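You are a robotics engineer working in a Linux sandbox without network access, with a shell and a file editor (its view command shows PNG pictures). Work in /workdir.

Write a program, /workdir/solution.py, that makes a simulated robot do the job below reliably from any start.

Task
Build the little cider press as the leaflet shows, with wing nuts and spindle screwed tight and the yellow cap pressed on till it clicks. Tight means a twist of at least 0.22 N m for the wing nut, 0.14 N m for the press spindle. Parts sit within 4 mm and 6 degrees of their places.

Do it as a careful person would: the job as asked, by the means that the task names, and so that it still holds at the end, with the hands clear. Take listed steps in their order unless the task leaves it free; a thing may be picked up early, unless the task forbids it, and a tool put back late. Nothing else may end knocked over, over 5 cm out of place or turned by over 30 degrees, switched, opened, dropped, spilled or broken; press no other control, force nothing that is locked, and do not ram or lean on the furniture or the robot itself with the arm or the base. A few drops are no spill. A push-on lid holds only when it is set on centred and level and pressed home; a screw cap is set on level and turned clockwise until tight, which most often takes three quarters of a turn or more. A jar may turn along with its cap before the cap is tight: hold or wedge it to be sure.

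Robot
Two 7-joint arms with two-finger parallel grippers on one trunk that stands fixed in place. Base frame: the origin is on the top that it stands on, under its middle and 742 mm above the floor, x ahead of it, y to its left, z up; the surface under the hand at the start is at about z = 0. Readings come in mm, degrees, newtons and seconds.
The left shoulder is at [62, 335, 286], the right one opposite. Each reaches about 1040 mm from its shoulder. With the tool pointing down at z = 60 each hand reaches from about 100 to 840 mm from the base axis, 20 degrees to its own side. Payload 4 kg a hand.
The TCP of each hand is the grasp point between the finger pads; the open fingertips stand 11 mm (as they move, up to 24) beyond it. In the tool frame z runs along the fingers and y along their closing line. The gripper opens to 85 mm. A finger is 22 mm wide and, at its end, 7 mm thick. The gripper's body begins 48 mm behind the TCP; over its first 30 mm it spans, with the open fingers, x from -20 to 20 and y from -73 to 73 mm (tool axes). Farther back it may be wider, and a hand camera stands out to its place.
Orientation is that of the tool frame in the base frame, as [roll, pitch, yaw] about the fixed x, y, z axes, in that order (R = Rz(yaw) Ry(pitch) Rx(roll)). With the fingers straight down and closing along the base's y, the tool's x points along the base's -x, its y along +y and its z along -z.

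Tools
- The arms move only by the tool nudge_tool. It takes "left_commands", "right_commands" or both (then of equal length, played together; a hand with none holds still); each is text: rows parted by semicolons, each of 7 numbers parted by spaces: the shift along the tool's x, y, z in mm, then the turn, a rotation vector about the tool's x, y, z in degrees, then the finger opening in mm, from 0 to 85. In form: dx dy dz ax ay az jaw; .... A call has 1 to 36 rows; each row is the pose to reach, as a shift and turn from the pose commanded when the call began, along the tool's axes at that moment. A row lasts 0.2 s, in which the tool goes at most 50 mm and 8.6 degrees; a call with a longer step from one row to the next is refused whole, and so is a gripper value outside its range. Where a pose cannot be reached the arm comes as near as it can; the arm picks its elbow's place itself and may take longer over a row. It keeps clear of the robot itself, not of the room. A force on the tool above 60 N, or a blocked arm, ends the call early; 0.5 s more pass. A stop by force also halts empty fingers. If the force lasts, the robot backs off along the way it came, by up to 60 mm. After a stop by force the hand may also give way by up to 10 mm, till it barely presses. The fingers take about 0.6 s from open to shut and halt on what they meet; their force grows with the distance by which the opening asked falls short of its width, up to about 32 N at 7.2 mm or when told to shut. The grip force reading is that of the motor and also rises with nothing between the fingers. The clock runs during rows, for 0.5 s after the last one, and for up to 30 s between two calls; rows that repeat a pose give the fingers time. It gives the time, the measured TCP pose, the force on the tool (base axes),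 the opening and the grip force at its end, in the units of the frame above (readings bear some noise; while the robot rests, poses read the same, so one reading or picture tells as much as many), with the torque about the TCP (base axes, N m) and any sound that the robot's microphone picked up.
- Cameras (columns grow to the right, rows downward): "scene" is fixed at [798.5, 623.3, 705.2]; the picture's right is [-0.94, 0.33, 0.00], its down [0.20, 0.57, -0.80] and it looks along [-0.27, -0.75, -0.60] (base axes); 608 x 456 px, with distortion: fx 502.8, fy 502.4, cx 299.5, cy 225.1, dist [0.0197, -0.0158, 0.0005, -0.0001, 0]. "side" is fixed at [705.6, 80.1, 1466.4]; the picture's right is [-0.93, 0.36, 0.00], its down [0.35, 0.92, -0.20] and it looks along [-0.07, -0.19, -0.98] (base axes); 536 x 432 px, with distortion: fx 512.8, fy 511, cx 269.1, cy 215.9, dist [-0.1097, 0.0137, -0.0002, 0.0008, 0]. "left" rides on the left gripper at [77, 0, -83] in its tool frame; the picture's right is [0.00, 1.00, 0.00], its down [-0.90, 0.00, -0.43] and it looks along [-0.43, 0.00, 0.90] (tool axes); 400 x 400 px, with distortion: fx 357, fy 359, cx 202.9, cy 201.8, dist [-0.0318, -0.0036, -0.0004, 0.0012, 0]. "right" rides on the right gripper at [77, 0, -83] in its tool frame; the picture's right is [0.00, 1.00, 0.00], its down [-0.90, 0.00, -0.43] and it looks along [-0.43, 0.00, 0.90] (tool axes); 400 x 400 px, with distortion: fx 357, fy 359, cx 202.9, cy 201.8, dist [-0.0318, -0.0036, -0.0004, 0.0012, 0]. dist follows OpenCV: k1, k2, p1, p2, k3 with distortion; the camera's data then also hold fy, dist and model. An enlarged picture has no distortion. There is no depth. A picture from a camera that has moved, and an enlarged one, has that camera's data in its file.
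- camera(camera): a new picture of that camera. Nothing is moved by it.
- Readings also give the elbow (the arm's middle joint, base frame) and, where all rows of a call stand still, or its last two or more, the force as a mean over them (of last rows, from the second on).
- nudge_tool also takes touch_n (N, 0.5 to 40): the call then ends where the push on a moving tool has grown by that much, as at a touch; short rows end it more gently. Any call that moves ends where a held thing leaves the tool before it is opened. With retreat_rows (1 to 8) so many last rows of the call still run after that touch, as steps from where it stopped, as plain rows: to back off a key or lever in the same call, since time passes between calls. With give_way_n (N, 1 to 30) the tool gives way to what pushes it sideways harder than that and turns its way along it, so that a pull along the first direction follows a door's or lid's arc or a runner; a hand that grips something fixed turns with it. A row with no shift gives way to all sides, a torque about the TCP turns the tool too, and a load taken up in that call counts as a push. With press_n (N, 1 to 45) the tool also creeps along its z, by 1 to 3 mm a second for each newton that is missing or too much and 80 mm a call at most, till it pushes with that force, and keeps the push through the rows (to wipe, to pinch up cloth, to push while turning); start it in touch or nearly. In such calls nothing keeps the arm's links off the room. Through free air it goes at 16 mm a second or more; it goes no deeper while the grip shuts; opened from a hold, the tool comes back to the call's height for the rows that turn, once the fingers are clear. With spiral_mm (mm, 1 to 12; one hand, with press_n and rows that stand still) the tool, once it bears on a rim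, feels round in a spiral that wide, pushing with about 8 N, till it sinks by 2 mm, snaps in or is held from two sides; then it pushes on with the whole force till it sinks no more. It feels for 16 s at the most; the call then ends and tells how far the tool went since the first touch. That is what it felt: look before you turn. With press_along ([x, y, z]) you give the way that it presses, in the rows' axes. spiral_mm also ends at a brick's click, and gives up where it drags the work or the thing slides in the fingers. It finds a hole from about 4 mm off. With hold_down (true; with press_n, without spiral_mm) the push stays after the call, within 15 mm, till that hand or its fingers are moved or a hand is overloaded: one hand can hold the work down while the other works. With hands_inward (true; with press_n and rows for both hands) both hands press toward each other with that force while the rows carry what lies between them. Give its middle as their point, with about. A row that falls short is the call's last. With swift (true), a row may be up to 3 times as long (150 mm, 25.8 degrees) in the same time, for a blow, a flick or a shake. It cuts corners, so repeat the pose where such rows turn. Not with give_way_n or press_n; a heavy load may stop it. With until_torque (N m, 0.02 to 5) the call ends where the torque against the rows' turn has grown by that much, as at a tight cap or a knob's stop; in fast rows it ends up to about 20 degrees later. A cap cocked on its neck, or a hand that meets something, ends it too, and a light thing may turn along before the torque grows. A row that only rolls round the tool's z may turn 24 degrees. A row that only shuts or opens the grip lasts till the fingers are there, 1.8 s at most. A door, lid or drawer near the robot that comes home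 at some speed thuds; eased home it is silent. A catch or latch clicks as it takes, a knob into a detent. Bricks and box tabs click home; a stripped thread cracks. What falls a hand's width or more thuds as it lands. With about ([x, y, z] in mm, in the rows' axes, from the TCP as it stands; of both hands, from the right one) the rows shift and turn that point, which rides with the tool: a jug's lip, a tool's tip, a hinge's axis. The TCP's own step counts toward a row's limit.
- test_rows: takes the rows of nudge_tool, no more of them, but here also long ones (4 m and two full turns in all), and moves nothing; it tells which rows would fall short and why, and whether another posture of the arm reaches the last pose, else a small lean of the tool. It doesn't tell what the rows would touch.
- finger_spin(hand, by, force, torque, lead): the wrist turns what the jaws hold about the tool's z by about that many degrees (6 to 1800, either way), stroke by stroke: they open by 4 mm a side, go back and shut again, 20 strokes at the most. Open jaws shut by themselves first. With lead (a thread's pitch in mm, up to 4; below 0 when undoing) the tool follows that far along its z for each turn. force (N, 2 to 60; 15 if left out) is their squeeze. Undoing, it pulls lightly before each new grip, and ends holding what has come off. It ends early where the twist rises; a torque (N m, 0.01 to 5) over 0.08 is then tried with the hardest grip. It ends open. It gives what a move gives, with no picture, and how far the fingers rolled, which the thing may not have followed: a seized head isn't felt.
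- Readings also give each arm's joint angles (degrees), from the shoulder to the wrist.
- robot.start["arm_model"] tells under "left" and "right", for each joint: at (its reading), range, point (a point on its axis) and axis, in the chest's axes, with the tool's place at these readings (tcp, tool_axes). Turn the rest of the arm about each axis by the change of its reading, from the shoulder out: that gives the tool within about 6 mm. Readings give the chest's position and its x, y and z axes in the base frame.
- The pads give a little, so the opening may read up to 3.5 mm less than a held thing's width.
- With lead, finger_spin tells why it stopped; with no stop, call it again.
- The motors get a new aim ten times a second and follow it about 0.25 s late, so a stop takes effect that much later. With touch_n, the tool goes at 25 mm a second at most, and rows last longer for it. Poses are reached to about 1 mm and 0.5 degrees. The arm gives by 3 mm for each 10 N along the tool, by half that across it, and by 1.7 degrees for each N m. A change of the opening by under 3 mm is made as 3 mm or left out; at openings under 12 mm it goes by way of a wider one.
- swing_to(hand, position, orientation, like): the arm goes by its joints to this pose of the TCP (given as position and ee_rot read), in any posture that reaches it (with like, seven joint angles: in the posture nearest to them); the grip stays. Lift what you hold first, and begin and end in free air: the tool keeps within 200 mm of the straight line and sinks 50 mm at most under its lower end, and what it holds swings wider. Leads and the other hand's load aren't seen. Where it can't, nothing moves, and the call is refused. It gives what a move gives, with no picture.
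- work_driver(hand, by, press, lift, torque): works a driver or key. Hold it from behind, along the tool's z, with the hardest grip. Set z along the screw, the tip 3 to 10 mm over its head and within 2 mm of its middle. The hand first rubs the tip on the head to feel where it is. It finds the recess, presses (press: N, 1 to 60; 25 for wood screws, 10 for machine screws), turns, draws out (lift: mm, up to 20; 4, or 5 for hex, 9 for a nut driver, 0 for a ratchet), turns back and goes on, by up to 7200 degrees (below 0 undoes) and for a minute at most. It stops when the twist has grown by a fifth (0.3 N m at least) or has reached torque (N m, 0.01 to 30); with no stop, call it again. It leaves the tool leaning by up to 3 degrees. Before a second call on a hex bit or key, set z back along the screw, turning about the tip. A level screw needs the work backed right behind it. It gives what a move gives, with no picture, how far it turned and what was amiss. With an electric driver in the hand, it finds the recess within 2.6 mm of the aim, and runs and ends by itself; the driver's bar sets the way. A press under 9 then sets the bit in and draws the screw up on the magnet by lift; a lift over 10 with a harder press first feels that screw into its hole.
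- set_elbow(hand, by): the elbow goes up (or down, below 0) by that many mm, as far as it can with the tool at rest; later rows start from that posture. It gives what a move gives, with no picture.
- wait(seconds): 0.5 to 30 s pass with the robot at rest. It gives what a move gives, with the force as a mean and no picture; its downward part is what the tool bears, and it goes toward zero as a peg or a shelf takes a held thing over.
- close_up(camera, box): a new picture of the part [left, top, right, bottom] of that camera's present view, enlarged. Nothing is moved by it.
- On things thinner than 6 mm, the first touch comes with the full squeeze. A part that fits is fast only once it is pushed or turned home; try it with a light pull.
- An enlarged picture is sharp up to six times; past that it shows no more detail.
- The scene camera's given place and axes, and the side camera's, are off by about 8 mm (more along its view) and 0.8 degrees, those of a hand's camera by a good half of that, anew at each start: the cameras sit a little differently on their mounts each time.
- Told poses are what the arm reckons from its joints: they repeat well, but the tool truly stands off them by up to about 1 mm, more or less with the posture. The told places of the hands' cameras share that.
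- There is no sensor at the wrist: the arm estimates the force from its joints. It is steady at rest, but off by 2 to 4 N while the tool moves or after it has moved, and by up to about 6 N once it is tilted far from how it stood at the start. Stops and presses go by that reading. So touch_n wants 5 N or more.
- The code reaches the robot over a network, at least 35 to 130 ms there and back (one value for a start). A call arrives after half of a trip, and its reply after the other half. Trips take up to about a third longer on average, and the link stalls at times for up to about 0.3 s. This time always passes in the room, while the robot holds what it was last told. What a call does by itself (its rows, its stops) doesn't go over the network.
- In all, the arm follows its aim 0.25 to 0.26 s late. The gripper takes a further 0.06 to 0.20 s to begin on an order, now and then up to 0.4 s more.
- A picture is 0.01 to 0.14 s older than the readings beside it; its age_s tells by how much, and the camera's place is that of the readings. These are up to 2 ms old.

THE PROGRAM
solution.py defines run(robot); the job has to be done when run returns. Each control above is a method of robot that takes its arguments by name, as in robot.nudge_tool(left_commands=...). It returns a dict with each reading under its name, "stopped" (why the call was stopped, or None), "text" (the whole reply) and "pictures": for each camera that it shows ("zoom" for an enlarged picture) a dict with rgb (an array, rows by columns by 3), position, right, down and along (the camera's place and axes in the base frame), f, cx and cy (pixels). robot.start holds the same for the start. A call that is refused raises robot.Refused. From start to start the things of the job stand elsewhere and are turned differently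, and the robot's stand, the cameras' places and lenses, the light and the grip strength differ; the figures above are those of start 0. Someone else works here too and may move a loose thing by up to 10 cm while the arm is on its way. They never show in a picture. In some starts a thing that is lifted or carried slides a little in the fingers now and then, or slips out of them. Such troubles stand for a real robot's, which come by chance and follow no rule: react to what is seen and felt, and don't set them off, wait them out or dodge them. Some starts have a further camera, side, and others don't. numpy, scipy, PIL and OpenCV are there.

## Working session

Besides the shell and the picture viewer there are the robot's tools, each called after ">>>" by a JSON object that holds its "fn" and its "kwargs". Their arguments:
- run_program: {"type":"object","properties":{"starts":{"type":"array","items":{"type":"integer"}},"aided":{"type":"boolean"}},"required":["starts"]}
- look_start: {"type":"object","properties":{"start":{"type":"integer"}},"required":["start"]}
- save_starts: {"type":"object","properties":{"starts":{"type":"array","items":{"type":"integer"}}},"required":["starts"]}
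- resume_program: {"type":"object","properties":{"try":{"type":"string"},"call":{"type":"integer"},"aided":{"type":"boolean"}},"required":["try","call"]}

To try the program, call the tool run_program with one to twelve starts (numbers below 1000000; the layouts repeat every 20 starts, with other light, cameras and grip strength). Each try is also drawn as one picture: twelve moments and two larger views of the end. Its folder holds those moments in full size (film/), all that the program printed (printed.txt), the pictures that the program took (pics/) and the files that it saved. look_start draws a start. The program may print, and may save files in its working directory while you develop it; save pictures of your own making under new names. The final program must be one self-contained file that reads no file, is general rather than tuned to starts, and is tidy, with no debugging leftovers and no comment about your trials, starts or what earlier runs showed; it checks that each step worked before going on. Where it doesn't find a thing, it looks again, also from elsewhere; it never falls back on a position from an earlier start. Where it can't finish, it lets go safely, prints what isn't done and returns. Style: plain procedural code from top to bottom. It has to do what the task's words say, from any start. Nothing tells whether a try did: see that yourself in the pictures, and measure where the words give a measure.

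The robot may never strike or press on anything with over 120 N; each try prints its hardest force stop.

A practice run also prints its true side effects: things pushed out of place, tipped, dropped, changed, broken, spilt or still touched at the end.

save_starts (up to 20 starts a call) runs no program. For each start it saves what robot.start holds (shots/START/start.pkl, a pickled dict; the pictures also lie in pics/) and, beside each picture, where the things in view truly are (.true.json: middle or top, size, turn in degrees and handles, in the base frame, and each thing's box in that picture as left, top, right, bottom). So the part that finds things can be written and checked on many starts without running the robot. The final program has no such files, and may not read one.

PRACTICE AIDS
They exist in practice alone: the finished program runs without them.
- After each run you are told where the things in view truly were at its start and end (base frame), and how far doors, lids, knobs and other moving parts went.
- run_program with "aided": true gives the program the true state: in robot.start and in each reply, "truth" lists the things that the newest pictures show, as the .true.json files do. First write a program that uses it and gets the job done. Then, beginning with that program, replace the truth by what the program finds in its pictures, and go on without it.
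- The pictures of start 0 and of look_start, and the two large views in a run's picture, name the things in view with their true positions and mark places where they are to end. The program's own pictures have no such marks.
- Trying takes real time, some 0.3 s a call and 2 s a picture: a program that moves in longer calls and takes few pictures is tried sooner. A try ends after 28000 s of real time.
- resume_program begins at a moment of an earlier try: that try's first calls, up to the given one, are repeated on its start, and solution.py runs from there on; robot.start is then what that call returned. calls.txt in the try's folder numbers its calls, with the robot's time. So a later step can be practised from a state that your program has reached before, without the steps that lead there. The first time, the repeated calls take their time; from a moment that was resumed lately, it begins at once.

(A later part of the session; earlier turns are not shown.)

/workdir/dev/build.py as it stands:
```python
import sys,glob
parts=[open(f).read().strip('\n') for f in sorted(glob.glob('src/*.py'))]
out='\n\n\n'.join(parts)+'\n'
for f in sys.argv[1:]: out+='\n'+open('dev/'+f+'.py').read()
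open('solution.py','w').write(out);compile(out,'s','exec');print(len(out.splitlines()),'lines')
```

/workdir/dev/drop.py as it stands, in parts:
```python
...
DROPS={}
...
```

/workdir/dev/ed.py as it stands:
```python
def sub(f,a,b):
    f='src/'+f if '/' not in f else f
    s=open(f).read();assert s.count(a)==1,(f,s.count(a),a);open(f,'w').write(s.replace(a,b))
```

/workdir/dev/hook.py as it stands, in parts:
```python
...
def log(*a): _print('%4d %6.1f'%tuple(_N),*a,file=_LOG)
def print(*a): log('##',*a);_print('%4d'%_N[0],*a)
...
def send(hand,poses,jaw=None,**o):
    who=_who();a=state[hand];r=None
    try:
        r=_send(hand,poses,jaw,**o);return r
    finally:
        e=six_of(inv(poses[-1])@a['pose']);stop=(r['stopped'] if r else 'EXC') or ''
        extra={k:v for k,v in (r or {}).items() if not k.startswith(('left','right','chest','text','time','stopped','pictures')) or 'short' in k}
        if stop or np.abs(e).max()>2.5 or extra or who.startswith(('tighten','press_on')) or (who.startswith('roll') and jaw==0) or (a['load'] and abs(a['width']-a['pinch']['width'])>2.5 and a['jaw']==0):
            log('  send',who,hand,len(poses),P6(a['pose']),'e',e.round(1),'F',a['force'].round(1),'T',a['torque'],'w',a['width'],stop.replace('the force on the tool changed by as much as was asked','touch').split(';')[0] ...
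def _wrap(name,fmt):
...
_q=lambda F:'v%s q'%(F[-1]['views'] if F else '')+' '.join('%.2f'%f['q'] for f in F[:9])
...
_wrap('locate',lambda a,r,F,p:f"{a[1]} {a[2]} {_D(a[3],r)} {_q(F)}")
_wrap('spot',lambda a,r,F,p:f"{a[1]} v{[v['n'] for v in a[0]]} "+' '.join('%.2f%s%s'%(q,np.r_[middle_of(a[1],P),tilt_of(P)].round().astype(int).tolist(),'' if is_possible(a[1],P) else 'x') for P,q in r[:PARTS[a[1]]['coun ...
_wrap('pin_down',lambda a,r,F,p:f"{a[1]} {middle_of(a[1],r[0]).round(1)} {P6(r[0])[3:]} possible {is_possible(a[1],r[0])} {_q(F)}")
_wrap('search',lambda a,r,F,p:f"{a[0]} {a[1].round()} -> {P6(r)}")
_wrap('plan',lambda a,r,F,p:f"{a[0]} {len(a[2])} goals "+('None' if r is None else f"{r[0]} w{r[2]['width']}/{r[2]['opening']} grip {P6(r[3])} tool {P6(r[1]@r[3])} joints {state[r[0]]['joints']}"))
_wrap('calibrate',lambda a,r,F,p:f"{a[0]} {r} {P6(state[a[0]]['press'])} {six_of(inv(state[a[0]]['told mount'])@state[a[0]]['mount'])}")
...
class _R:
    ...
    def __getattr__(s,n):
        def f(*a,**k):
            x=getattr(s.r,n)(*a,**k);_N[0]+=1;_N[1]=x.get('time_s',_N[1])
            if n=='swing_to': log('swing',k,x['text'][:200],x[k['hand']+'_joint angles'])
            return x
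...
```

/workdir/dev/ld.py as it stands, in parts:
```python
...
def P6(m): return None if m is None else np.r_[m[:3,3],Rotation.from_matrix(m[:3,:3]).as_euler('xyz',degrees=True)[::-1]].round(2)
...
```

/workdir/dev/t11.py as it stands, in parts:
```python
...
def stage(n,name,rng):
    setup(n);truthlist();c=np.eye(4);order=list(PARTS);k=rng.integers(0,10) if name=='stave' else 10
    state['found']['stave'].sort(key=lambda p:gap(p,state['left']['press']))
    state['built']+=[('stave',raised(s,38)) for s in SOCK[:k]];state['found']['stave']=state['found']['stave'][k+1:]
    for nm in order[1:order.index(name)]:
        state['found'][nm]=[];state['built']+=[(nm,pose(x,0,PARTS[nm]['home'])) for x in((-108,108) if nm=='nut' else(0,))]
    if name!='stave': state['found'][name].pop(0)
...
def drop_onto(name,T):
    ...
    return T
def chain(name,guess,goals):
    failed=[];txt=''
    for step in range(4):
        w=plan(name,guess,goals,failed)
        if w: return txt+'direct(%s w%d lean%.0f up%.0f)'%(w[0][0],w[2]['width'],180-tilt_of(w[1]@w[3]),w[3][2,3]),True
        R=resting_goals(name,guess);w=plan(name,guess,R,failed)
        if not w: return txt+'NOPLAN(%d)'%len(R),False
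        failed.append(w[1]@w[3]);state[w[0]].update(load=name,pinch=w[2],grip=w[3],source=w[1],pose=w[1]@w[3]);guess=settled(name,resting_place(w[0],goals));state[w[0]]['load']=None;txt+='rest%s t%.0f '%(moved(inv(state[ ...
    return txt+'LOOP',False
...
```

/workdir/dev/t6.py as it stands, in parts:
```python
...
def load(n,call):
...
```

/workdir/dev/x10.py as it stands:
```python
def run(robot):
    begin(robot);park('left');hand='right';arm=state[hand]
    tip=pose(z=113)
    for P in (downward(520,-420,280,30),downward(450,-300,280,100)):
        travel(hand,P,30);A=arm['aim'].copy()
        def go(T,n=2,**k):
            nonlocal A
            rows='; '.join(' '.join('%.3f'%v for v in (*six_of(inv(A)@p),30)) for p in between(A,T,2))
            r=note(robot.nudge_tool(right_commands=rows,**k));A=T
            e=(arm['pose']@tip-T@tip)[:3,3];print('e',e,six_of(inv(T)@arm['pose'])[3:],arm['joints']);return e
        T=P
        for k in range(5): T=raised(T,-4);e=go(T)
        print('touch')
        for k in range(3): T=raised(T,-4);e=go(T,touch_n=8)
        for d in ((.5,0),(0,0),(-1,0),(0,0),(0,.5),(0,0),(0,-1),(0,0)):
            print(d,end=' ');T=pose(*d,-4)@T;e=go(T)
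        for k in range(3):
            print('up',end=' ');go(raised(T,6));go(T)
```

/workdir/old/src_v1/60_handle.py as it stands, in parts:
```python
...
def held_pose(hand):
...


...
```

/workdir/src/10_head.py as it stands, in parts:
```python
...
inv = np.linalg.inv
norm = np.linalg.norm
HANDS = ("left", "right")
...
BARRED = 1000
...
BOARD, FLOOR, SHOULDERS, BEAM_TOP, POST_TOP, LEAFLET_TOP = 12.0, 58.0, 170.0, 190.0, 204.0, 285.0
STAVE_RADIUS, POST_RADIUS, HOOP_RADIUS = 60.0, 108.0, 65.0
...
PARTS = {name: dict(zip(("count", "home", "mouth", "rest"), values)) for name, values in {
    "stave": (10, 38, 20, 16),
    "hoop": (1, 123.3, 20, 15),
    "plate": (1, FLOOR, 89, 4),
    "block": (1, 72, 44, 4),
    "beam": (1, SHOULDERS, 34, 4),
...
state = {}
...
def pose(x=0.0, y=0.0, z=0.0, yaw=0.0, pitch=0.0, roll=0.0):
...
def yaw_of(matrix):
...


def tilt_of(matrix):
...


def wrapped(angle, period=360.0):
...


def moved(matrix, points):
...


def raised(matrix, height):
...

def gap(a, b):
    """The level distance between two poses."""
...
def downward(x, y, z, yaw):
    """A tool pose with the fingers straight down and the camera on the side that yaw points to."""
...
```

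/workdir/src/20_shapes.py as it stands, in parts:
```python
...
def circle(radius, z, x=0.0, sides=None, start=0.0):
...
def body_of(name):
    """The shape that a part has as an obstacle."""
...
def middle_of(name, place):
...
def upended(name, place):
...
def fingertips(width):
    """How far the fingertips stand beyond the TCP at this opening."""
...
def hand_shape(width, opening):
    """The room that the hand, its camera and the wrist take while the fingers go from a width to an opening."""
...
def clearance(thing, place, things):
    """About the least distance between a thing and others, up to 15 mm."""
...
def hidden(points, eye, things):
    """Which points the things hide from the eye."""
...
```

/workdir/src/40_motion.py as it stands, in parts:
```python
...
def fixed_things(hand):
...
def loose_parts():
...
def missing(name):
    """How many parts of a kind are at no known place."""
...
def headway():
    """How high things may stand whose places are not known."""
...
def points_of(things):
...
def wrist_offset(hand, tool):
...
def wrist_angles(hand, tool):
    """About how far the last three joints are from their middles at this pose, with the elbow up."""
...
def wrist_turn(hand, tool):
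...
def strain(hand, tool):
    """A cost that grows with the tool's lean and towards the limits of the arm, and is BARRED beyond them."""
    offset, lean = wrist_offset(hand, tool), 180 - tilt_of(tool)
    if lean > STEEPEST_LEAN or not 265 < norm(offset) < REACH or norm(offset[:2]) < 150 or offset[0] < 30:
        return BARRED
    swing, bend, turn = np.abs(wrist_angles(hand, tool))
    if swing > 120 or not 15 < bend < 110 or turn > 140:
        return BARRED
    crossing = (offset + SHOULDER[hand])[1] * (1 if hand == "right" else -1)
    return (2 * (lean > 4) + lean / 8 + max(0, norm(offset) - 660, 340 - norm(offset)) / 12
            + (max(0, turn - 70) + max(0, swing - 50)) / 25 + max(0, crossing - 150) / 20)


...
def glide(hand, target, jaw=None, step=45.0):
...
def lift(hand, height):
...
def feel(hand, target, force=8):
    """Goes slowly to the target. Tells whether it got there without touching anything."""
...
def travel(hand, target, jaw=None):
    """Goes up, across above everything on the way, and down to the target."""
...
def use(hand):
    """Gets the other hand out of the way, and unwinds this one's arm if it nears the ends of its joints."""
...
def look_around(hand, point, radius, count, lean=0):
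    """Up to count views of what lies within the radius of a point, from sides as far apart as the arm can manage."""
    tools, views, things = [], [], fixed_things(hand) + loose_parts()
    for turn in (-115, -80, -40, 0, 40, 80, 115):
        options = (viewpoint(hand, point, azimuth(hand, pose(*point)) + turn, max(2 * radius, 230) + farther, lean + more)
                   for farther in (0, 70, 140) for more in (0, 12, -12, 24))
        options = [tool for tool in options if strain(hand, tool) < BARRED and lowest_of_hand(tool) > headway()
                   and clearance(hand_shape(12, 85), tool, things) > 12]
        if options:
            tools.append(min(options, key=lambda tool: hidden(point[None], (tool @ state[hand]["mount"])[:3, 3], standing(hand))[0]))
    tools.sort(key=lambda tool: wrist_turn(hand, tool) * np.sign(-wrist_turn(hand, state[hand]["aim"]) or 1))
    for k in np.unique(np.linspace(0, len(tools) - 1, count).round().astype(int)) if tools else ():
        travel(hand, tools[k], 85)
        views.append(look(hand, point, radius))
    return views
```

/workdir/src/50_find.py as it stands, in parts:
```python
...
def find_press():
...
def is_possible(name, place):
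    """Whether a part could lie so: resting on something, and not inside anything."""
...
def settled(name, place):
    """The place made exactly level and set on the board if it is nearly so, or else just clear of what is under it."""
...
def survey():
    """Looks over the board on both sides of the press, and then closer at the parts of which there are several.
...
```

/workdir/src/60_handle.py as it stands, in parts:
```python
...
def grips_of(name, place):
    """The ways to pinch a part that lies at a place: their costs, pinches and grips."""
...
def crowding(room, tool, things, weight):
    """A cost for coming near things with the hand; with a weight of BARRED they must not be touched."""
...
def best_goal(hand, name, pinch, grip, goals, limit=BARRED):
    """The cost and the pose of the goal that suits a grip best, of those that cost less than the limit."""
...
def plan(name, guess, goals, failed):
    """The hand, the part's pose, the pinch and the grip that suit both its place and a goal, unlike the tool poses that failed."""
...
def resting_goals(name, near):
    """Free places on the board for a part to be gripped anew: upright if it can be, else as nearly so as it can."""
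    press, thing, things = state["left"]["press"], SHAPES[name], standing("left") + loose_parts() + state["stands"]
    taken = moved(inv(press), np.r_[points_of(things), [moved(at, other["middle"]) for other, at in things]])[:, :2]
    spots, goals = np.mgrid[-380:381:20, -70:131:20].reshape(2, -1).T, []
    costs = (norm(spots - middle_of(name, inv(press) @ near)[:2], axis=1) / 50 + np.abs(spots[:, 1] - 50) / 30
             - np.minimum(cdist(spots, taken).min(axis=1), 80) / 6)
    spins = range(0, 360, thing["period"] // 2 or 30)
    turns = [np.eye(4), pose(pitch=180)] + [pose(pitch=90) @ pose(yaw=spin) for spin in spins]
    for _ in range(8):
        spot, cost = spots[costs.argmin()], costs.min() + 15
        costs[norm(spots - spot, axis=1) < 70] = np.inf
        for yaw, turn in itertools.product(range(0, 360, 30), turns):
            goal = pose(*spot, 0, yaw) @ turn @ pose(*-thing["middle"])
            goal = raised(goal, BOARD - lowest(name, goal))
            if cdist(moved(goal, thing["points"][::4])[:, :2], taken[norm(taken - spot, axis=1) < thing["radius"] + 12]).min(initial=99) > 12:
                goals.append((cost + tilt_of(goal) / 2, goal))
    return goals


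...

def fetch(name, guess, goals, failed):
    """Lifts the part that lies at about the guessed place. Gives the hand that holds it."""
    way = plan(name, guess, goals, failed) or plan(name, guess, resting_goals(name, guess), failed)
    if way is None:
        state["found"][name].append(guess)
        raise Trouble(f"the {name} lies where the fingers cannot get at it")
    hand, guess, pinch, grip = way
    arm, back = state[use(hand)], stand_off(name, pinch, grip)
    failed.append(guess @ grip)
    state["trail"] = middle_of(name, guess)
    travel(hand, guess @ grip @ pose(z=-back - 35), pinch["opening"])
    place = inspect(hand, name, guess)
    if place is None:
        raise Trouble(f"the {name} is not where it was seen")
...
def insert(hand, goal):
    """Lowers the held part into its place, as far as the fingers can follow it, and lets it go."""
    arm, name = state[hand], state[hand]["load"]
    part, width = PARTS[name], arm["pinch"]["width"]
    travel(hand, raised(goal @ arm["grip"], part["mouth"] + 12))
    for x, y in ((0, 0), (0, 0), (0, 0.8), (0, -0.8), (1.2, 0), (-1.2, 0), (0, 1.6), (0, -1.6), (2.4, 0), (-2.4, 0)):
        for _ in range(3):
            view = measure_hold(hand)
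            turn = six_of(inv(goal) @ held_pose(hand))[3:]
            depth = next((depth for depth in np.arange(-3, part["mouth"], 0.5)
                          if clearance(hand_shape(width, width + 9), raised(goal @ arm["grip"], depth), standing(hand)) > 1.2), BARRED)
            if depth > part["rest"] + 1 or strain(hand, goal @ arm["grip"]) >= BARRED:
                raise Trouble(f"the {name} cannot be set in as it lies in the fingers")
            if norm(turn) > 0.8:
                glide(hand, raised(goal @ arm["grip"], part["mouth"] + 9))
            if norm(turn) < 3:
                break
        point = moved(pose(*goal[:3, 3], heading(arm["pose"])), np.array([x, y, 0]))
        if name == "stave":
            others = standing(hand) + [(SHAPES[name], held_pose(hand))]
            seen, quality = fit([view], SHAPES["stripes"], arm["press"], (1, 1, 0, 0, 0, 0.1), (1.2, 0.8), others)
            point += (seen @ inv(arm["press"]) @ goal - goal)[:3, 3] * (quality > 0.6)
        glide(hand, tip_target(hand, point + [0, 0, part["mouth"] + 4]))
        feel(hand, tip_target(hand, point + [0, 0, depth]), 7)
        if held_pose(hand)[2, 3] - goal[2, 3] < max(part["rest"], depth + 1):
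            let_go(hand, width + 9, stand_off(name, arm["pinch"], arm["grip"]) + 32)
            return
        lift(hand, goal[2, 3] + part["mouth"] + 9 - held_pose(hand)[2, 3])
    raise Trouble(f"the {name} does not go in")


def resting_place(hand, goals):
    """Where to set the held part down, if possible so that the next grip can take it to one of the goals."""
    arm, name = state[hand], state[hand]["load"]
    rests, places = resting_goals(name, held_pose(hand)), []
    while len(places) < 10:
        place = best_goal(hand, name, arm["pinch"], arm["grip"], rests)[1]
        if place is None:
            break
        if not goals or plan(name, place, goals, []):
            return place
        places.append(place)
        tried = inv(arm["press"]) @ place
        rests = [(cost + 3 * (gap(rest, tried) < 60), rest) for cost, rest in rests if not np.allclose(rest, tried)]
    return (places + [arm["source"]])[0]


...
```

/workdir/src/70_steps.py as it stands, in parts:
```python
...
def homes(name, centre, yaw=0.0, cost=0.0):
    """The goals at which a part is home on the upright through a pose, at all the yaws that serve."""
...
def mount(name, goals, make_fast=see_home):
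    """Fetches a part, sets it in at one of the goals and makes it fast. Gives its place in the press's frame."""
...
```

```bash
cd /workdir && cat > dev/t12.py <<'E'
from t11 import *
rng=np.random.default_rng(0)
goals,k=stage('21_0','block',rng);P=state['left']['press'];name='block'
T=drop_onto(name,P@pose(-300,-30,0,90)@pose(roll=90)@pose(z=-27));print(P6(T))
G=list(grips_of(name,T));print(len(G));R=resting_goals(name,T)
seen=set()
for c,p,g in sorted(G,key=lambda o:o[0]):
    t=T@g;room=hand_shape(p['width'],p['opening'])
    if 30<180-tilt_of(t) and tilt_of(g)>123 and c<10:
        print(round(c),p['width'],P6(g).round(),'lean %.0f'%(180-tilt_of(t)),[round(strain(h,t)) for h in HANDS],'self %.1f fixed %.1f'%(clearance(room,t,[(body_of(name),T)]),clearance(room,t,fixed_things('left'))),round(best_goal('left',name,p,g,R)[0]))
E
python3 dev/t12.py | head -30
```

```text
[424.93 181.57  32.2   -0.04   0.    90.  ]
218
6 68 [  0.  10.  55.  90.  56. 180.] lean 34 [1000, 9] self 1.8 fixed -8.4 25
6 68 [ -0.   9.  55.  90.  48. 180.] lean 42 [1000, 1000] self 1.8 fixed -22.7 20
6 68 [ -0.   8.  55.  90.  40. 180.] lean 50 [1000, 1000] self 1.8 fixed -23.4 18
6 68 [ -0.   8.  55. -90. -40. 180.] lean 50 [8, 11] self 1.8 fixed -23.4 43
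6 68 [ -0.   9.  55. -90. -48. 180.] lean 42 [7, 9] self 1.8 fixed -23.0 62
6 68 [  0.  10.  55. -90. -56. 180.] lean 34 [6, 7] self 1.8 fixed -21.9 62
```

```bash
cd /workdir && python3 - <<'E'
import sys;sys.path.insert(0,'dev')
from ed import sub
sub('60_handle.py','''        if not goals or plan(name, place, goals, []):''','''        if not goals or plan(name, place, goals + [rest for rest in rests if tilt_of(rest[1]) < tilt_of(place) - 45], []):''')
sub('60_handle.py','so that the next grip can take it to one of the goals."""','so that the next grip can take it to a goal or turn it farther up."""')
sub('dev/t11.py','range(4):','range(5):')
E
export OMP_NUM_THREADS=1 OPENBLAS_NUM_THREADS=1; timeout 570 python3 dev/t11.py 21_0 block,plate 16 > /tmp/a.txt 2>&1 &  timeout 570 python3 dev/t11.py 21_6 block,nut 16 > /tmp/b.txt 2>&1; wait; grep -h "NOPLAN\|LOOP\|==\|Error" /tmp/a.txt | cut -c1-190; echo;  grep -h "NOPLAN\|LOOP\|==\|Error" /tmp/b.txt | cut -c1-190
```

```text
block 0 k 10 [-180.  -68.   46.] tilt 90 yaw -35 rest[219.0, -10.0] t90 rest[219.0, -10.0] t90 rest[219.0, -10.0] t90 rest[219.0, -10.0] t90 rest[219.0, -10.0] t90 LOOP 12s
block 1 k 10 [-290.  -29.   32.] tilt 90 yaw -180 rest[-220.0, -30.0] t90 rest[-220.0, -30.0] t90 rest[-221.0, -30.0] t90 rest[-220.0, -30.0] t90 rest[-220.0, -30.0] t90 LOOP 12s
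block 3 k 10 [-156.   48.   40.] tilt 180 yaw -89 rest[-380.0, -30.0] t90 rest[-220.0, -30.0] t90 rest[-220.0, -30.0] t90 rest[-220.0, -30.0] t90 rest[-221.0, -30.0] t90 LOOP 18s
block 4 k 10 [ -4. 157.  66.] tilt 90 yaw 136 rest[219.0, -10.0] t90 rest[219.0, -10.0] t90 rest[219.0, -10.0] t90 rest[219.0, -10.0] t90 rest[219.0, -10.0] t90 LOOP 12s
block 5 k 10 [-172.  -25.   32.] tilt 90 yaw -87 NOPLAN(433) 6s
block 7 k 10 [ 24. 146.  60.] tilt 180 yaw -41 rest[219.0, -10.0] t180 rest[219.0, -10.0] t180 rest[219.0, -10.0] t180 rest[219.0, -10.0] t180 rest[219.0, -10.0] t180 LOOP 25s
block 9 k 10 [-301.   13.   32.] tilt 90 yaw -88 rest[-220.0, -30.0] t90 rest[-220.0, -30.0] t90 rest[-220.0, -30.0] t90 rest[-221.0, -30.0] t90 rest[-220.0, -30.0] t90 LOOP 13s
block 15 k 10 [-244.   13.   40.] tilt 180 yaw -21 rest[-380.0, -30.0] t90 rest[-220.0, -30.0] t90 rest[-220.0, -30.0] t90 rest[-221.0, -30.0] t90 rest[-220.0, -30.0] t90 LOOP 18s
== block 8 / 16
plate 1 k 10 [ -45. -102.   60.] tilt 90 yaw 98 NOPLAN(1008) 17s
plate 4 k 10 [-365.   23.   41.] tilt 180 yaw -113 NOPLAN(420) 15s
plate 5 k 10 [-241. -103.   64.] tilt 90 yaw -55 rest[-221.0, -30.0] t90 rest[-221.0, -30.0] t90 rest[-221.0, -30.0] t90 rest[-221.0, -30.0] t90 rest[-221.0, -30.0] t90 LOOP 46s
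plate 7 k 10 [-34. 174.  56.] tilt 136 yaw -51 rest[-221.0, -30.0] t90 rest[-221.0, -30.0] t90 rest[-221.0, -30.0] t90 rest[-221.0, -30.0] t90 rest[-221.0, -30.0] t90 LOOP 41s
plate 9 k 10 [-201.  -17.   41.] tilt 180 yaw -67 NOPLAN(600) 19s
plate 12 k 10 [-203.   -1.   36.] tilt 136 yaw 43 NOPLAN(432) 7s
plate 14 k 10 [-265.   11.   41.] tilt 180 yaw -168 NOPLAN(432) 17s
== plate 9 / 16

block 5 k 10 [-172.  -25.   32.] tilt 90 yaw -87 NOPLAN(433) 2s
block 15 k 10 [-244.   13.   40.] tilt 180 yaw -21 rest[-220.0, -30.0] t180 rest[-220.0, -30.0] t180 rest[-220.0, -30.0] t180 rest[-300.0, -30.0] t90 rest[-300.0, -30.0] t0 LOOP 24s
== block 14 / 16
nut 0 k 10 [ 55. 125.  22.] tilt 90 yaw -118 NOPLAN(534) 0s
nut 1 k 10 [-212.    8.   22.] tilt 90 yaw 114 NOPLAN(470) 0s
nut 6 k 10 [-114.  157.   22.] tilt 90 yaw -164 NOPLAN(540) 0s
nut 10 k 10 [-317.  112.   22.] tilt 90 yaw -148 NOPLAN(494) 0s
nut 11 k 10 [-360.  -56.   22.] tilt 90 yaw -43 NOPLAN(530) 0s
nut 15 k 10 [-337.  120.   22.] tilt 90 yaw 167 NOPLAN(466) 0s
== nut 10 / 16
```

```bash
cd /workdir && cat > dev/t12.py <<'E'
from t11 import *
rng=np.random.default_rng(0)
goals,k=stage('21_0','block',rng);P=state['left']['press'];name='block'
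T=drop_onto(name,P@pose(-290,-29,0,-90)@pose(roll=90)@pose(z=-27))
for it in range(3):
    R=resting_goals(name,T);w=plan(name,T,R,[]);c,g=best_goal(w[0],name,w[2],w[3],R)
    print('at',P6(inv(P)@T).round(),w[0],P6(w[3]).round(),'best',round(c),P6(inv(P)@g).round())
    U=[r for r in R if tilt_of(r[1])<45];u=plan(name,T,U,[]);print(len(U),sorted({(round(c),*middle_of(name,g)[:2].round().tolist()) for c,g in U}))
    if u:
        c,g=best_goal(u[0],name,u[2],u[3],U);t=u[1]@u[3];room=hand_shape(u[2]['width'],u[2]['opening']);print('  up',u[0],P6(u[3]).round(),round(c),P6(inv(P)@g).round(),strain(u[0],t),clearance(room,t,loose_parts()),clearance(room,g@u[3],loose_parts()))
    state[w[0]].update(load=name,pinch=w[2],grip=w[3],source=w[1],pose=w[1]@w[3]);T=settled(name,resting_place(w[0],goals));state[w[0]]['load']=None
E
python3 dev/t12.py | head -30
```

```text
at [-263.  -29.   32.  -90.    0.   90.] left [  0.  12.  50.  90.  88. 180.] best 50 [-276.  -16.   32.  -60.    0.   90.]
48 [(5, -300.0, -30.0), (6, -380.0, -30.0), (6, -220.0, -30.0), (14, 220.0, -10.0)]
  up left [  0.   8.  55. -90. -40. 180.] 43 [220. -10.  12. 150.   0.   0.] 9.130147742072333 15.0 15.0
at [-192.  -30.   32.  -90.    0.   90.] left [  0.  12.  50.  90.  88. 180.] best 50 [-192.  -30.   32.  -90.    0.   90.]
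60 [(4, -220.0, -30.0), (6, -300.0, -30.0), (8, -380.0, -30.0), (12, 220.0, -10.0), (14, 300.0, -10.0)]
  up left [  0.  10.  55. -90. -56. 180.] 55 [300. -10.  12. 150.   0.   0.] 7.262757000536019 15.0 15.0
at [-192.  -30.   32.  -90.    0.   90.] left [  0.  12.  50.  90.  88. 180.] best 50 [-192.  -30.   32.  -90.    0.   90.]
60 [(4, -220.0, -30.0), (6, -300.0, -30.0), (8, -380.0, -30.0), (12, 220.0, -10.0), (14, 300.0, -10.0)]
  up left [  0.  10.  55. -90. -56. 180.] 55 [300. -10.  12. 150.   0.   0.] 7.262757000536019 15.0 15.0
```

```bash
cd /workdir && cat > dev/t12.py <<'E'
from t11 import *
rng=np.random.default_rng(0)
goals,k=stage('21_0','block',rng);P=state['left']['press'];name='block'
T=drop_onto(name,P@pose(-290,-29,0,-90)@pose(roll=90)@pose(z=-27))
R=resting_goals(name,T);U=[r for r in R if tilt_of(r[1])<45];u=plan(name,T,U,[]);room=hand_shape(68,77)
for c,g in U[:12]:
    t=P@g@u[3];print(P6(g)[:4],round(strain('left',t)),wrist_angles('left',t).round(),wrist_offset('left',t).round(),round(strain('left',raised(t,59))),[round(clearance(room,raised(t,3),[f]),1) for f in fixed_things('left')[-2:]],clearance(room,t,loose_parts()).round())
E
python3 dev/t12.py | head -30
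```

```text
Traceback (most recent call last):
  File "/workdir/dev/t12.py", line 7, in <module>
    t=P@g@u[3];print(P6(g)[:4],round(strain('left',t)),wrist_angles('left',t).round(),wrist_offset('left',t).round(),round(strain('left',raised(t,59))),[round(clearance(room,raised(t,3),[f]),1) for f in fixed_things('left')[-2:]],clearance(room,t,loose_parts()).round())
                                                                                                                                                                                                                                      ^^^^^^^^^^^^^^^^^^^^^^^^^^^^^^^^^^^^^
AttributeError: 'float' object has no attribute 'round'
```

```bash
cd /workdir && sed -i 's/clearance(room,t,loose_parts()).round())/round(clearance(room,t,loose_parts())))/' dev/t12.py && python3 dev/t12.py | head -30
```

```text
[-300.  -30.   12.    0.] 1000 [ -11.   88. -167.] [ 570. -181.   19.] 1000 [15.0, 15.0] 15
[-300.  -30.   12.   30.] 1000 [ -24.   77. -155.] [542. -77.  19.] 1000 [15.0, 15.0] 15
[-300.  -30.   12.   60.] 1000 [ -40.   60. -149.] [466.  -1.  19.] 1000 [15.0, 15.0] 15
[-300.  -30.   12.   90.] 1000 [ -68.   44. -156.] [363.  26.  19.] 1000 [15.0, 15.0] 15
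[-300.  -30.   12.  120.] 1000 [-120.   40. -180.] [260.  -1.  19.] 1000 [15.0, 15.0] 15
[-300.  -30.   12.  150.] 1000 [-174.   52.  178.] [184. -77.  19.] 1000 [15.0, np.float64(-31.5)] 15
[-300.  -30.   12.  180.] 1000 [ 134.   43. -176.] [ 156. -180.   19.] 1000 [15.0, np.float64(-43.1)] 15
[-300.  -30.   12. -150.] 1000 [ 78.  41. 160.] [ 184. -284.   19.] 1000 [15.0, np.float64(-30.9)] 15
[-300.  -30.   12. -120.] 1000 [ 45.  56. 149.] [ 259. -359.   19.] 1000 [15.0, 15.0] 15
[-300.  -30.   12.  -90.] 1000 [ 27.  73. 153.] [ 363. -387.   19.] 1000 [15.0, 15.0] 15
[-300.  -30.   12.  -60.] 1000 [ 14.  86. 163.] [ 466. -360.   19.] 1000 [15.0, 15.0] 15
[-300.  -30.   12.  -30.] 1000 [  2.  92. 178.] [ 542. -284.   19.] 1000 [15.0, 15.0] 15
```

```bash
cd /workdir && python3 - <<'E'
import pickle
s=pickle.load(open('shots/0/start.pkl','rb'))
for h in('left','right'): print([j['range'] for j in s['arm_model'][h]['joints']] if 'joints' in s['arm_model'][h] else s['arm_model'][h].keys())
E
grep -h "plan stave" runs/021_start*/log.txt | cut -c1-220 | grep -v "grip \[ *-\?0\. *-\?0\. *116" | head -20
```

```text
dict_keys(['at', 'range', 'point', 'axis', 'slides', 'tcp', 'tool_axes'])
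dict_keys(['at', 'range', 'point', 'axis', 'slides', 'tcp', 'tool_axes'])
 216  402.5 plan stave 16 goals None 
 216  402.5 plan stave 48 goals right w30/46 grip [  0.   21.1 112.1 -90.  -80.  180. ] tool [ 650.2 -232.2   59.1   14.4   10.2 -179.6] joints [27.2, 41.9, 29.1, 77.4, -14.5, 67.3, -104.0] 
 303  570.6 plan stave 14 goals right w30/46 grip [  -0.2  -21.6  117.6  -90.    56.  -180. ] tool [ 567.1 -318.3   39.5   85.1  -33.8  178. ] joints [-14.6, 39.7, -40.3, 78.3, 19.6, 72.0, 98.6] 
 291  536.3 plan stave 16 goals right w30/46 grip [   0.    15.1  119.7  -90.   -32.  -180. ] tool [ 515.2 -318.6   56.4  -69.7   56.6 -179.9] joints [24.9, 28.6, 19.3, 98.9, -4.3, 56.2, -109.8] 
 335  609.9 plan stave 14 goals right w30/46 grip [ -0.   -7.6 125.5 -90.   24.  180. ] tool [ 509.8 -486.3  137.5  -88.7   24.   180. ] joints [41.4, 19.8, -0.9, 99.3, -0.2, 60.5, -96.3] 
 306  578.1 plan stave 18 goals None 
 306  578.1 plan stave 8 goals None 
 338  663.5 plan stave 18 goals right w30/46 grip [  0.2 -19.6 119.4  90.  -40.  180. ] tool [ 482.5 -109.3   57.2  -38.6   49.9  177.6] joints [-129.6, -32.0, -147.5, 94.7, -23.9, 63.6, 141.3] 
 377  773.1 plan stave 18 goals None 
 377  773.1 plan stave 8 goals None 
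```

```bash
cd /workdir && python3 - <<'E'
import pickle
s=pickle.load(open('shots/0/start.pkl','rb'))
for h in('left','right'): print(s['arm_model'][h]['range'],s['arm_model'][h]['at'])
E
grep -h "measure_hold\|inspect" runs/021_start0/log.txt | cut -c1-200 | sed -n 12,40p
```

```text
[[-175.0, 175.0], [-126.0, 126.0], [-175.0, 175.0], [2.0, 145.0], [-175.0, 175.0], [-117.0, 117.0], [-175.0, 175.0]] [26.37, 40.27, -16.45, 53.12, 10.54, 87.81, 140.53]
[[-175.0, 175.0], [-126.0, 126.0], [-175.0, 175.0], [2.0, 145.0], [-175.0, 175.0], [-117.0, 117.0], [-175.0, 175.0]] [39.84, 28.23, 65.2, 92.2, -26.26, 76.51, -150.92]
 224  415.4 inspect right stave [ 540.8 -259.9   38.3  104.2   -0.4   90.2] d [-0.2 -0.  -0.5 -0.  -0.1 -0. ] v[60] q0.83 0.43 0.00 
 257  491.2 inspect right stave [ 558.8 -345.5   12.    -0.1    0.    -0. ] d [-0.7  0.1 -0.  -0.   0.   0.1] v[68] q0.90 0.90 0.27 
 261  494.8 inspect right stave [ 558.8 -345.    12.    -0.2    0.    -0. ] d [ 0.   0.4 -0.  -0.   0.  -0.1] v[69] q0.88 0.88 0.16 
 266  503.0 measure_hold right stave w 30.0 d [ 0.3 -0.2 -0.1 -0.5 -0.7  0. ] free [ 2.5 -0.3 -3.2 -0.6 -1.   0.1] v[70] q0.93 0.94 0.67 0.94 0.93 0.67 
 275  514.5 inspect right stave [ 558.7 -529.6   12.     0.1    0.    -0. ] d [-0.3  0.3 -0.  -0.   0.   0.5] v[72] q0.94 0.94 0.27 
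 279  518.2 inspect right stave [ 558.7 -529.1   12.     0.2    0.    -0. ] d [ 0.   0.4 -0.  -0.   0.   0.1] v[73] q0.92 0.92 0.29 
 306  577.5 inspect right stave [ 580.3 -201.4   17.5  173.8    1.6  -89.8] d [-0.5  0.  -0.2 -0.   0.2 -0. ] v[81] q0.70 0.61 0.37 
 310  580.7 inspect right stave [ 580.  -201.2   17.6  173.8    1.6  -89.8] d [ 0.3 -0.  -0.1 -0.   0.  -0. ] v[82] q0.72 0.72 0.40 
 337  627.2 inspect right stave [ 627.  -336.    12.     0.1   -0.    -0. ] d [-0.7  2.1  0.  -0.  -0.   0.3] v[90] q0.53 0.53 0.42 
 341  630.9 inspect right stave [ 626.8 -336.1   12.    -2.7    0.    -0. ] d [-0.2 -0.   0.  -0.   0.  -2.9] v[91] q0.43 0.35 0.46 
 347  641.7 measure_hold right stave w 30.0 d [ 2.8 -0.1 -0.8 -0.4 -6.4 -0.2] free [ 2.8 -0.1 -0.8 -0.4 -6.4 -0.2] v[92] q0.62 0.98 0.84 0.95 0.91 0.83 
 350  644.0 measure_hold right stave w 30.0 d [ 0.2  0.  -0.1 -0.  -0.2 -0. ] free [ 0.6 -0.  -0.8 -0.1 -0.2 -0.1] v[93] q0.97 0.97 0.97 0.97 0.80 0.97 
```

```bash
cd /workdir && python3 - <<'E'
import sys;sys.path.insert(0,'dev')
from ed import sub
sub('40_motion.py','turn > 140:','turn > 158:')
sub('40_motion.py','(max(0, turn - 70) + max(0, swing - 50)) / 25','(max(0, turn - 70) + max(0, swing - 50)) / 25 + max(0, turn - 135) / 2')
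sub('60_handle.py','cost + tilt_of(goal) / 2','cost + tilt_of(goal)')
sub('40_motion.py','''        options = [tool for tool in options if strain(hand, tool) < BARRED and lowest''','''        options = [tool for tool in options if strain(hand, tool) < BARRED and abs(wrist_turn(hand, tool)) < 140
                   and lowest''')
sub('40_motion.py','''> headway()
                   and clearance''','''> headway() and clearance''')
E
export OMP_NUM_THREADS=1 OPENBLAS_NUM_THREADS=1; timeout 570 python3 dev/t11.py 21_0 block,stave,spindle,cap 16 > /tmp/a.txt 2>&1 &  timeout 570 python3 dev/t11.py 21_6 block,stave,spindle,cap 16 > /tmp/b.txt 2>&1; wait; grep -h "NOPLAN\|LOOP\|==\|Error" /tmp/a.txt | cut -c1-190; echo;  grep -h "NOPLAN\|LOOP\|==\|Error" /tmp/b.txt | cut -c1-190
```

```text
block 5 k 10 [-172.  -25.   32.] tilt 90 yaw -87 NOPLAN(433) 9s
== block 15 / 16
stave 5 k 8 [-51. 146.  38.] tilt 90 yaw -68 NOPLAN(192) 5s
== stave 15 / 16
== spindle 16 / 16
== cap 16 / 16

block 5 k 10 [-172.  -25.   32.] tilt 90 yaw -87 NOPLAN(433) 2s
== block 15 / 16
stave 5 k 8 [-51. 146.  38.] tilt 90 yaw -68 NOPLAN(192) 3s
== stave 15 / 16
== spindle 16 / 16
== cap 16 / 16
```

```bash
cd /workdir && cat > dev/t12.py <<'E'
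from t11 import *
from collections import Counter
rng=np.random.default_rng(0)
while 1:
    goals,k=stage('21_0','stave',rng)
    if k==8: break
P=state['left']['press'];name='stave'
T=drop_onto(name,P@pose(-51,146,0,-68)@pose(roll=90,yaw=90)@pose(z=-52.5))
R=resting_goals(name,T);print(Counter((round(tilt_of(g)),*middle_of(name,g)[:2].round().tolist()) for c,g in R))
E
python3 dev/t12.py | head -30
```

```text
Counter({(0, -100.0, 70.0): 12, (180, -100.0, 70.0): 12, (0, 180.0, 30.0): 12, (180, 180.0, 30.0): 12, (0, 0.0, 30.0): 12, (180, 0.0, 30.0): 12, (0, 100.0, 70.0): 12, (180, 100.0, 70.0): 12, (0, -240.0, 110.0): 12, (180, -240.0, 110.0): 12, (0, -160.0, 110.0): 12, (180, -160.0, 110.0): 12, (0, -320.0, 10.0): 12, (180, -320.0, 10.0): 12, (0, -160.0, 30.0): 6, (180, -160.0, 30.0): 6, (90, -240.0, 110.0): 4, (90, -160.0, 30.0): 4, (90, -160.0, 110.0): 4})
```

```bash
cd /workdir && python3 - <<'E'
import sys;sys.path.insert(0,'dev')
from ed import sub
sub('60_handle.py','''    spins = range(0, 360, thing''','''    costs[hidden(moved(press, np.insert(spots, 2, BOARD + 2, axis=1)), np.array([0, 0, 1e6]), things)] = np.inf
    spins = range(0, 360, thing''')
E
python3 dev/t12.py; export OMP_NUM_THREADS=1 OPENBLAS_NUM_THREADS=1; timeout 570 python3 dev/t11.py 21_0 stave 70 > /tmp/a.txt 2>&1 &  timeout 570 python3 dev/t11.py 21_6 stave 70 > /tmp/b.txt 2>&1; wait; grep -h "NOPLAN\|LOOP\|==\|Error" /tmp/a.txt | cut -c1-190; grep -c rest /tmp/a.txt /tmp/b.txt;  grep -h "NOPLAN\|LOOP\|==\|Error" /tmp/b.txt | cut -c1-190
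```

```text
Counter({(0, 180.0, 30.0): 12, (180, 180.0, 30.0): 12, (0, -240.0, 110.0): 12, (180, -240.0, 110.0): 12, (0, -320.0, 10.0): 12, (180, -320.0, 10.0): 12, (0, -320.0, 110.0): 12, (180, -320.0, 110.0): 12, (90, -320.0, 110.0): 8, (0, -160.0, 50.0): 6, (180, -160.0, 50.0): 6, (0, -160.0, 130.0): 6, (180, -160.0, 130.0): 6, (90, -160.0, 50.0): 4, (90, -240.0, 110.0): 4, (90, -160.0, 130.0): 4})
stave 10 k 2 [102. -76.  42.] tilt 90 yaw -107 NOPLAN(156) 5s
stave 55 k 8 [115. -45.  33.] tilt 90 yaw -117 NOPLAN(140) 5s
== stave 68 / 70
/tmp/a.txt:22
/tmp/b.txt:16
stave 10 k 2 [102. -76.  42.] tilt 90 yaw -107 NOPLAN(156) 7s
stave 55 k 8 [115. -45.  33.] tilt 90 yaw -117 NOPLAN(140) 7s
== stave 68 / 70
```

```bash
cd /workdir && python3 - <<'E'
import sys;sys.path.insert(0,'dev')
from ed import sub
sub('60_handle.py','    for _ in range(8):\n        spot, cost','    while len(goals) < 600 and costs.min() < np.inf:\n        spot, cost')
E
cat > dev/t12.py <<'E'
from t11 import *
from collections import Counter
rng=np.random.default_rng(0)
for K,xy,yaw,spin in((8,(115,-45),-117,0),(2,(102,-76),-107,90)):
  while 1:
    goals,k=stage('21_0','stave',rng)
    if k==K: break
  P=state['left']['press'];name='stave'
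  T=drop_onto(name,P@pose(*xy,0,yaw)@pose(pitch=90)@pose(yaw=90+spin)@pose(z=-52.5));print(middle_of(name,inv(P)@T))
  R=resting_goals(name,T);print(Counter((*middle_of(name,g)[:2].round().tolist(),) for c,g in R if 45<tilt_of(g)<135))
  print(chain(name,T,goals))
  best=[]
  for pl in(T,upended(name,T)):
    for c,p,g in grips_of(name,pl):
        t=pl@g
        if min(strain(h,t) for h in HANDS)<BARRED: best.append((round(clearance(hand_shape(p['width'],p['width']+9),t,fixed_things('left')),1),round(180-tilt_of(t)),P6(g).round().tolist()))
  print(sorted(best)[::-1][:4])
E
python3 dev/t12.py
```

```text
[115.   -45.    33.23]
Counter({(180.0, -70.0): 12, (-320.0, 110.0): 8, (-160.0, 50.0): 4, (160.0, 110.0): 4, (-240.0, 110.0): 4, (-160.0, 130.0): 4, (-240.0, 30.0): 4, (-160.0, -30.0): 4, (-300.0, -70.0): 4})
('NOPLAN(240)', False)
[(np.float64(-2.0), 34, [0.0, -22.0, 118.0, 90.0, -56.0, 180.0]), (np.float64(-2.5), 42, [0.0, -21.0, 119.0, 90.0, -48.0, 180.0]), (np.float64(-3.0), 50, [-0.0, -19.0, 119.0, 90.0, -40.0, 180.0]), (np.float64(-4.2), 10, [-0.0, 21.0, 104.0, 90.0, 80.0, 180.0])]
[102.   -76.    42.14]
Counter({(180.0, -70.0): 12, (380.0, -70.0): 12, (-320.0, 110.0): 8, (-160.0, 50.0): 4, (160.0, 110.0): 4, (-240.0, 110.0): 4, (-160.0, -30.0): 4, (-240.0, 30.0): 4, (-160.0, 130.0): 4, (-300.0, -70.0): 4})
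('NOPLAN(292)', False)
[(np.float64(-2.6), 10, [19.0, -0.0, 68.0, -0.0, 80.0, 180.0]), (np.float64(-2.8), 6, [19.0, 0.0, 99.0, -180.0, 84.0, 0.0]), (np.float64(-2.9), 6, [19.0, 0.0, 63.0, -180.0, 84.0, 0.0]), (np.float64(-3.3), 6, [19.0, 0.0, 63.0, -0.0, -84.0, 0.0])]
```

```bash
cd /workdir && python3 - <<'E'
import sys;sys.path.insert(0,'dev')
from ed import sub
sub('60_handle.py','''def fetch(name, guess, goals, failed):''','''def drag(name, place):
    """Draws a part towards free room with the shut fingertips on its top. Tells whether a hand could get there."""
    points, press = moved(place, body_of(name)["points"]), state["left"]["press"]
    tall = points_of(fixed_things("left") + loose_parts() + state["stands"])
    tall = tall[tall[:, 2] > points[:, 2].min() + 4, :2]
    top = points[points[:, 2] > points[:, 2].max() - 2]
    top = top[norm(top - top.mean(axis=0), axis=1).argmin()] if name == "hoop" else top.mean(axis=0)
    way = max(circle(40, 0, sides=12), key=lambda way: sum(min(50, cdist((points + share * way)[::3, :2], tall).min()) for share in (0.2, 0.5, 1))
              - abs(moved(inv(press), top + way)[1] - 50) / 4 - abs(way @ place[:3, 0]) * (name in ("beam", "handle")))
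    options = []
    for hand, yaw, pitch, roll in itertools.product(HANDS, range(0, 360, 30), (0, -18, 18, -36, 36), (0, -25, 25)):
        tool = downward(*top, yaw) @ pose(pitch=pitch, roll=roll) @ pose(z=-fingertips(0))
        ends = (tool, pose(*way) @ tool, raised(tool, 45))
        cost = max(strain(hand, end) for end in ends)
        if cost < BARRED:
            options.append((cost + max(crowding(hand_shape(0, 4), end, fixed_things(hand) + loose_parts(), BARRED) for end in ends), hand, tool))
    cost, hand, tool = min(options, key=lambda option: option[0], default=(BARRED, None, None))
    if cost < BARRED:
        state["trail"] = top + way
        travel(use(hand), raised(tool, 45), 0)
        feel(hand, raised(tool, -8), 6)
        feel(hand, pose(*way) @ state[hand]["aim"], 20)
        lift(hand, 45)
    return cost < BARRED


def fetch(name, guess, goals, failed):''')
sub('60_handle.py','''        state["found"][name].append(guess)
        raise''','''        if not drag(name, guess):
            state["found"][name].append(guess)
        raise''')
sub('60_handle.py','''    part, width = PARTS[name], arm["pinch"]["width"]
    travel(hand, raised(goal @ arm["grip"], part["mouth"] + 12))
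''','''    part, width, hover = PARTS[name], arm["pinch"]["width"], PARTS[name]["mouth"] + 13
    travel(hand, raised(goal @ arm["grip"], hover + 2))
''')
sub('60_handle.py','''glide(hand, raised(goal @ arm["grip"], part["mouth"] + 9))''','''glide(hand, raised(goal @ arm["grip"], hover))''')
sub('60_handle.py','''point + [0, 0, part["mouth"] + 4]))''','''point + [0, 0, hover - 2]))''')
sub('60_handle.py','''        if held_pose(hand)[2, 3] - goal[2, 3] < max(part["rest"], depth + 1):''','''        height = held_pose(hand)[2, 3] - goal[2, 3]
        if height < max(part["rest"], depth + 1):''')
sub('60_handle.py','''        lift(hand, goal[2, 3] + part["mouth"] + 9 - held_pose(hand)[2, 3])
''','''        lift(hand, hover - height)
        if height > part["mouth"] + 6:
            break
''')
sub('dev/hook.py',"'stopped','pictures'))","'stopped','pictures','stops so'))")
sub('dev/hook.py',"log('swing',k,x['text'][:200],","log('swing',")
sub('dev/hook.py','''_wrap('spot',lambda a,r,F,p:f"{a[1]} v{[v['n'] for v in a[0]]} "+' '.join('%.2f%s%s'%(q,np.r_[middle_of(a[1],P),tilt_of(P)].round().astype(int).tolist(),'' if is_possible(a[1],P) else 'x') for P,q in r[:PARTS[a[1]]['count']+3]))
_wrap('pin_down',lambda a,r,F,p:f"{a[1]} {middle_of(a[1],r[0]).round(1)} {P6(r[0])[3:]} possible {is_possible(a[1],r[0])} {_q(F)}")
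_wrap('search',lambda a,r,F,p:f"{a[0]} {a[1].round()} -> {P6(r)}")
''','''_J=[];_judged=judged
def judged(*a): r=_judged(*a);_J.append(r);return r
def _M(n,P): return np.r_[middle_of(n,inv(state['left']['press'])@P),tilt_of(P)].round().astype(int).tolist()
_wrap('spot',lambda a,r,F,p:f"{a[1]} v{[v['n'] for v in a[0]]} "+' '.join('%.2f%s'%([q for Q,q in _J if Q is P][0],_M(a[1],P)) for P in r[:PARTS[a[1]]['count']+2]))
_wrap('pin_down',lambda a,r,F,p:f"{a[1]} {None if r is None else (_M(a[1],r),P6(r))} v{F[-1]['views']} best %.2f raw %.2f"%(max(q for _,q in _J[-len(F):]),max(f['q'] for f in F)))
_wrap('search',lambda a,r,F,p:f"{a[0]} {moved(inv(state['left']['press']),a[1]).round()} missing {missing(a[0])}")
_wrap('drag',lambda a,r,F,p:f"{a[0]} {r} trail {state['trail']}")
_wrap('resting_place',lambda a,r,F,p:f"{_M(state[a[0]]['load'],r)}")
''')
E
cat > dev/x12.py <<'E'

def build(done):
    centre=np.eye(4);find_press();survey()
    log('found',{k:len(v) for k,v in state['found'].items()})
    if MODE(state['robot'].start)=='staves':
        DROPS['stave']=[0,1,0,1,0,0,1,0,0,0,1,0,0,1,0];DROPS['hoop']=[1]
        sockets = [pose(yaw=yaw) @ pose(STAVE_RADIUS, yaw=90) for yaw in (180, 0, 216, 324, 144, 36, 252, 288, 108, 72)]
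        while sockets:
            stave = mount("stave", [goal for rank, socket in enumerate(sockets) for goal in homes("stave", socket, yaw_of(socket), 4 * rank)])
            sockets = [socket for socket in sockets if gap(socket, stave) > 10]
        mount("hoop", homes("hoop", centre));return
    DROPS.update(plate=[1],block=[1],beam=[1],nut=[1,0,1],spindle=[1],handle=[1],cap=[1])
    got={}
    for name,goals,f in(('plate',lambda:homes('plate',centre),see_home),('block',lambda:homes('block',got.get('plate',centre)),see_home),('beam',lambda:homes('beam',centre),see_home),
        ('nut',lambda:homes('nut',pose(-108)),screw_down),('nut',lambda:homes('nut',pose(108)),screw_down),('spindle',lambda:homes('spindle',got['beam'],2),screw_down),
        ('handle',lambda:homes('handle',got['spindle'],wrapped(yaw_of(got['spindle']),90)),see_home),('cap',lambda:homes('cap',got['spindle']),press_on)):
        try: got[name]=mount(name,goals(),f);print('MOUNTED',name)
        except Trouble as t: print('GAVE UP',name,t)
E
python3 - <<'E'
import pickle
K={}
for n in range(20):
    s=pickle.load(open(f'/workdir/shots/{n}/start.pkl','rb'));K[n]=round(s['left_position'][0],1),round(s['right_position'][0],1)
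print(K)
open('/workdir/dev/x12.py','a').write('KEY=%r\n'%K+'''def START(s): return min(KEY,key=lambda n:abs(KEY[n][0]-s['left_position'][0])+abs(KEY[n][1]-s['right_position'][0]))
def MODE(s): return 'staves' if START(s) in (0,3) else 'rest'
''')
E
python3 dev/build.py hook drop x12
```

```text
{0: (543.4, 492.7), 1: (453.4, 498.3), 2: (540.3, 451.6), 3: (425.0, 476.8), 4: (487.3, 498.6), 5: (424.5, 430.8), 6: (429.6, 427.4), 7: (458.3, 237.6), 8: (431.1, 496.8), 9: (543.3, 423.2), 10: (538.8, 443.0), 11: (408.2, 424.9), 12: (450.9, 238.0), 13: (438.5, 421.6), 14: (366.9, 431.5), 15: (540.8, 527.7), 16: (420.0, 426.3), 17: (502.2, 521.7), 18: (452.1, 408.1), 19: (458.9, 514.8)}
1644 lines
```

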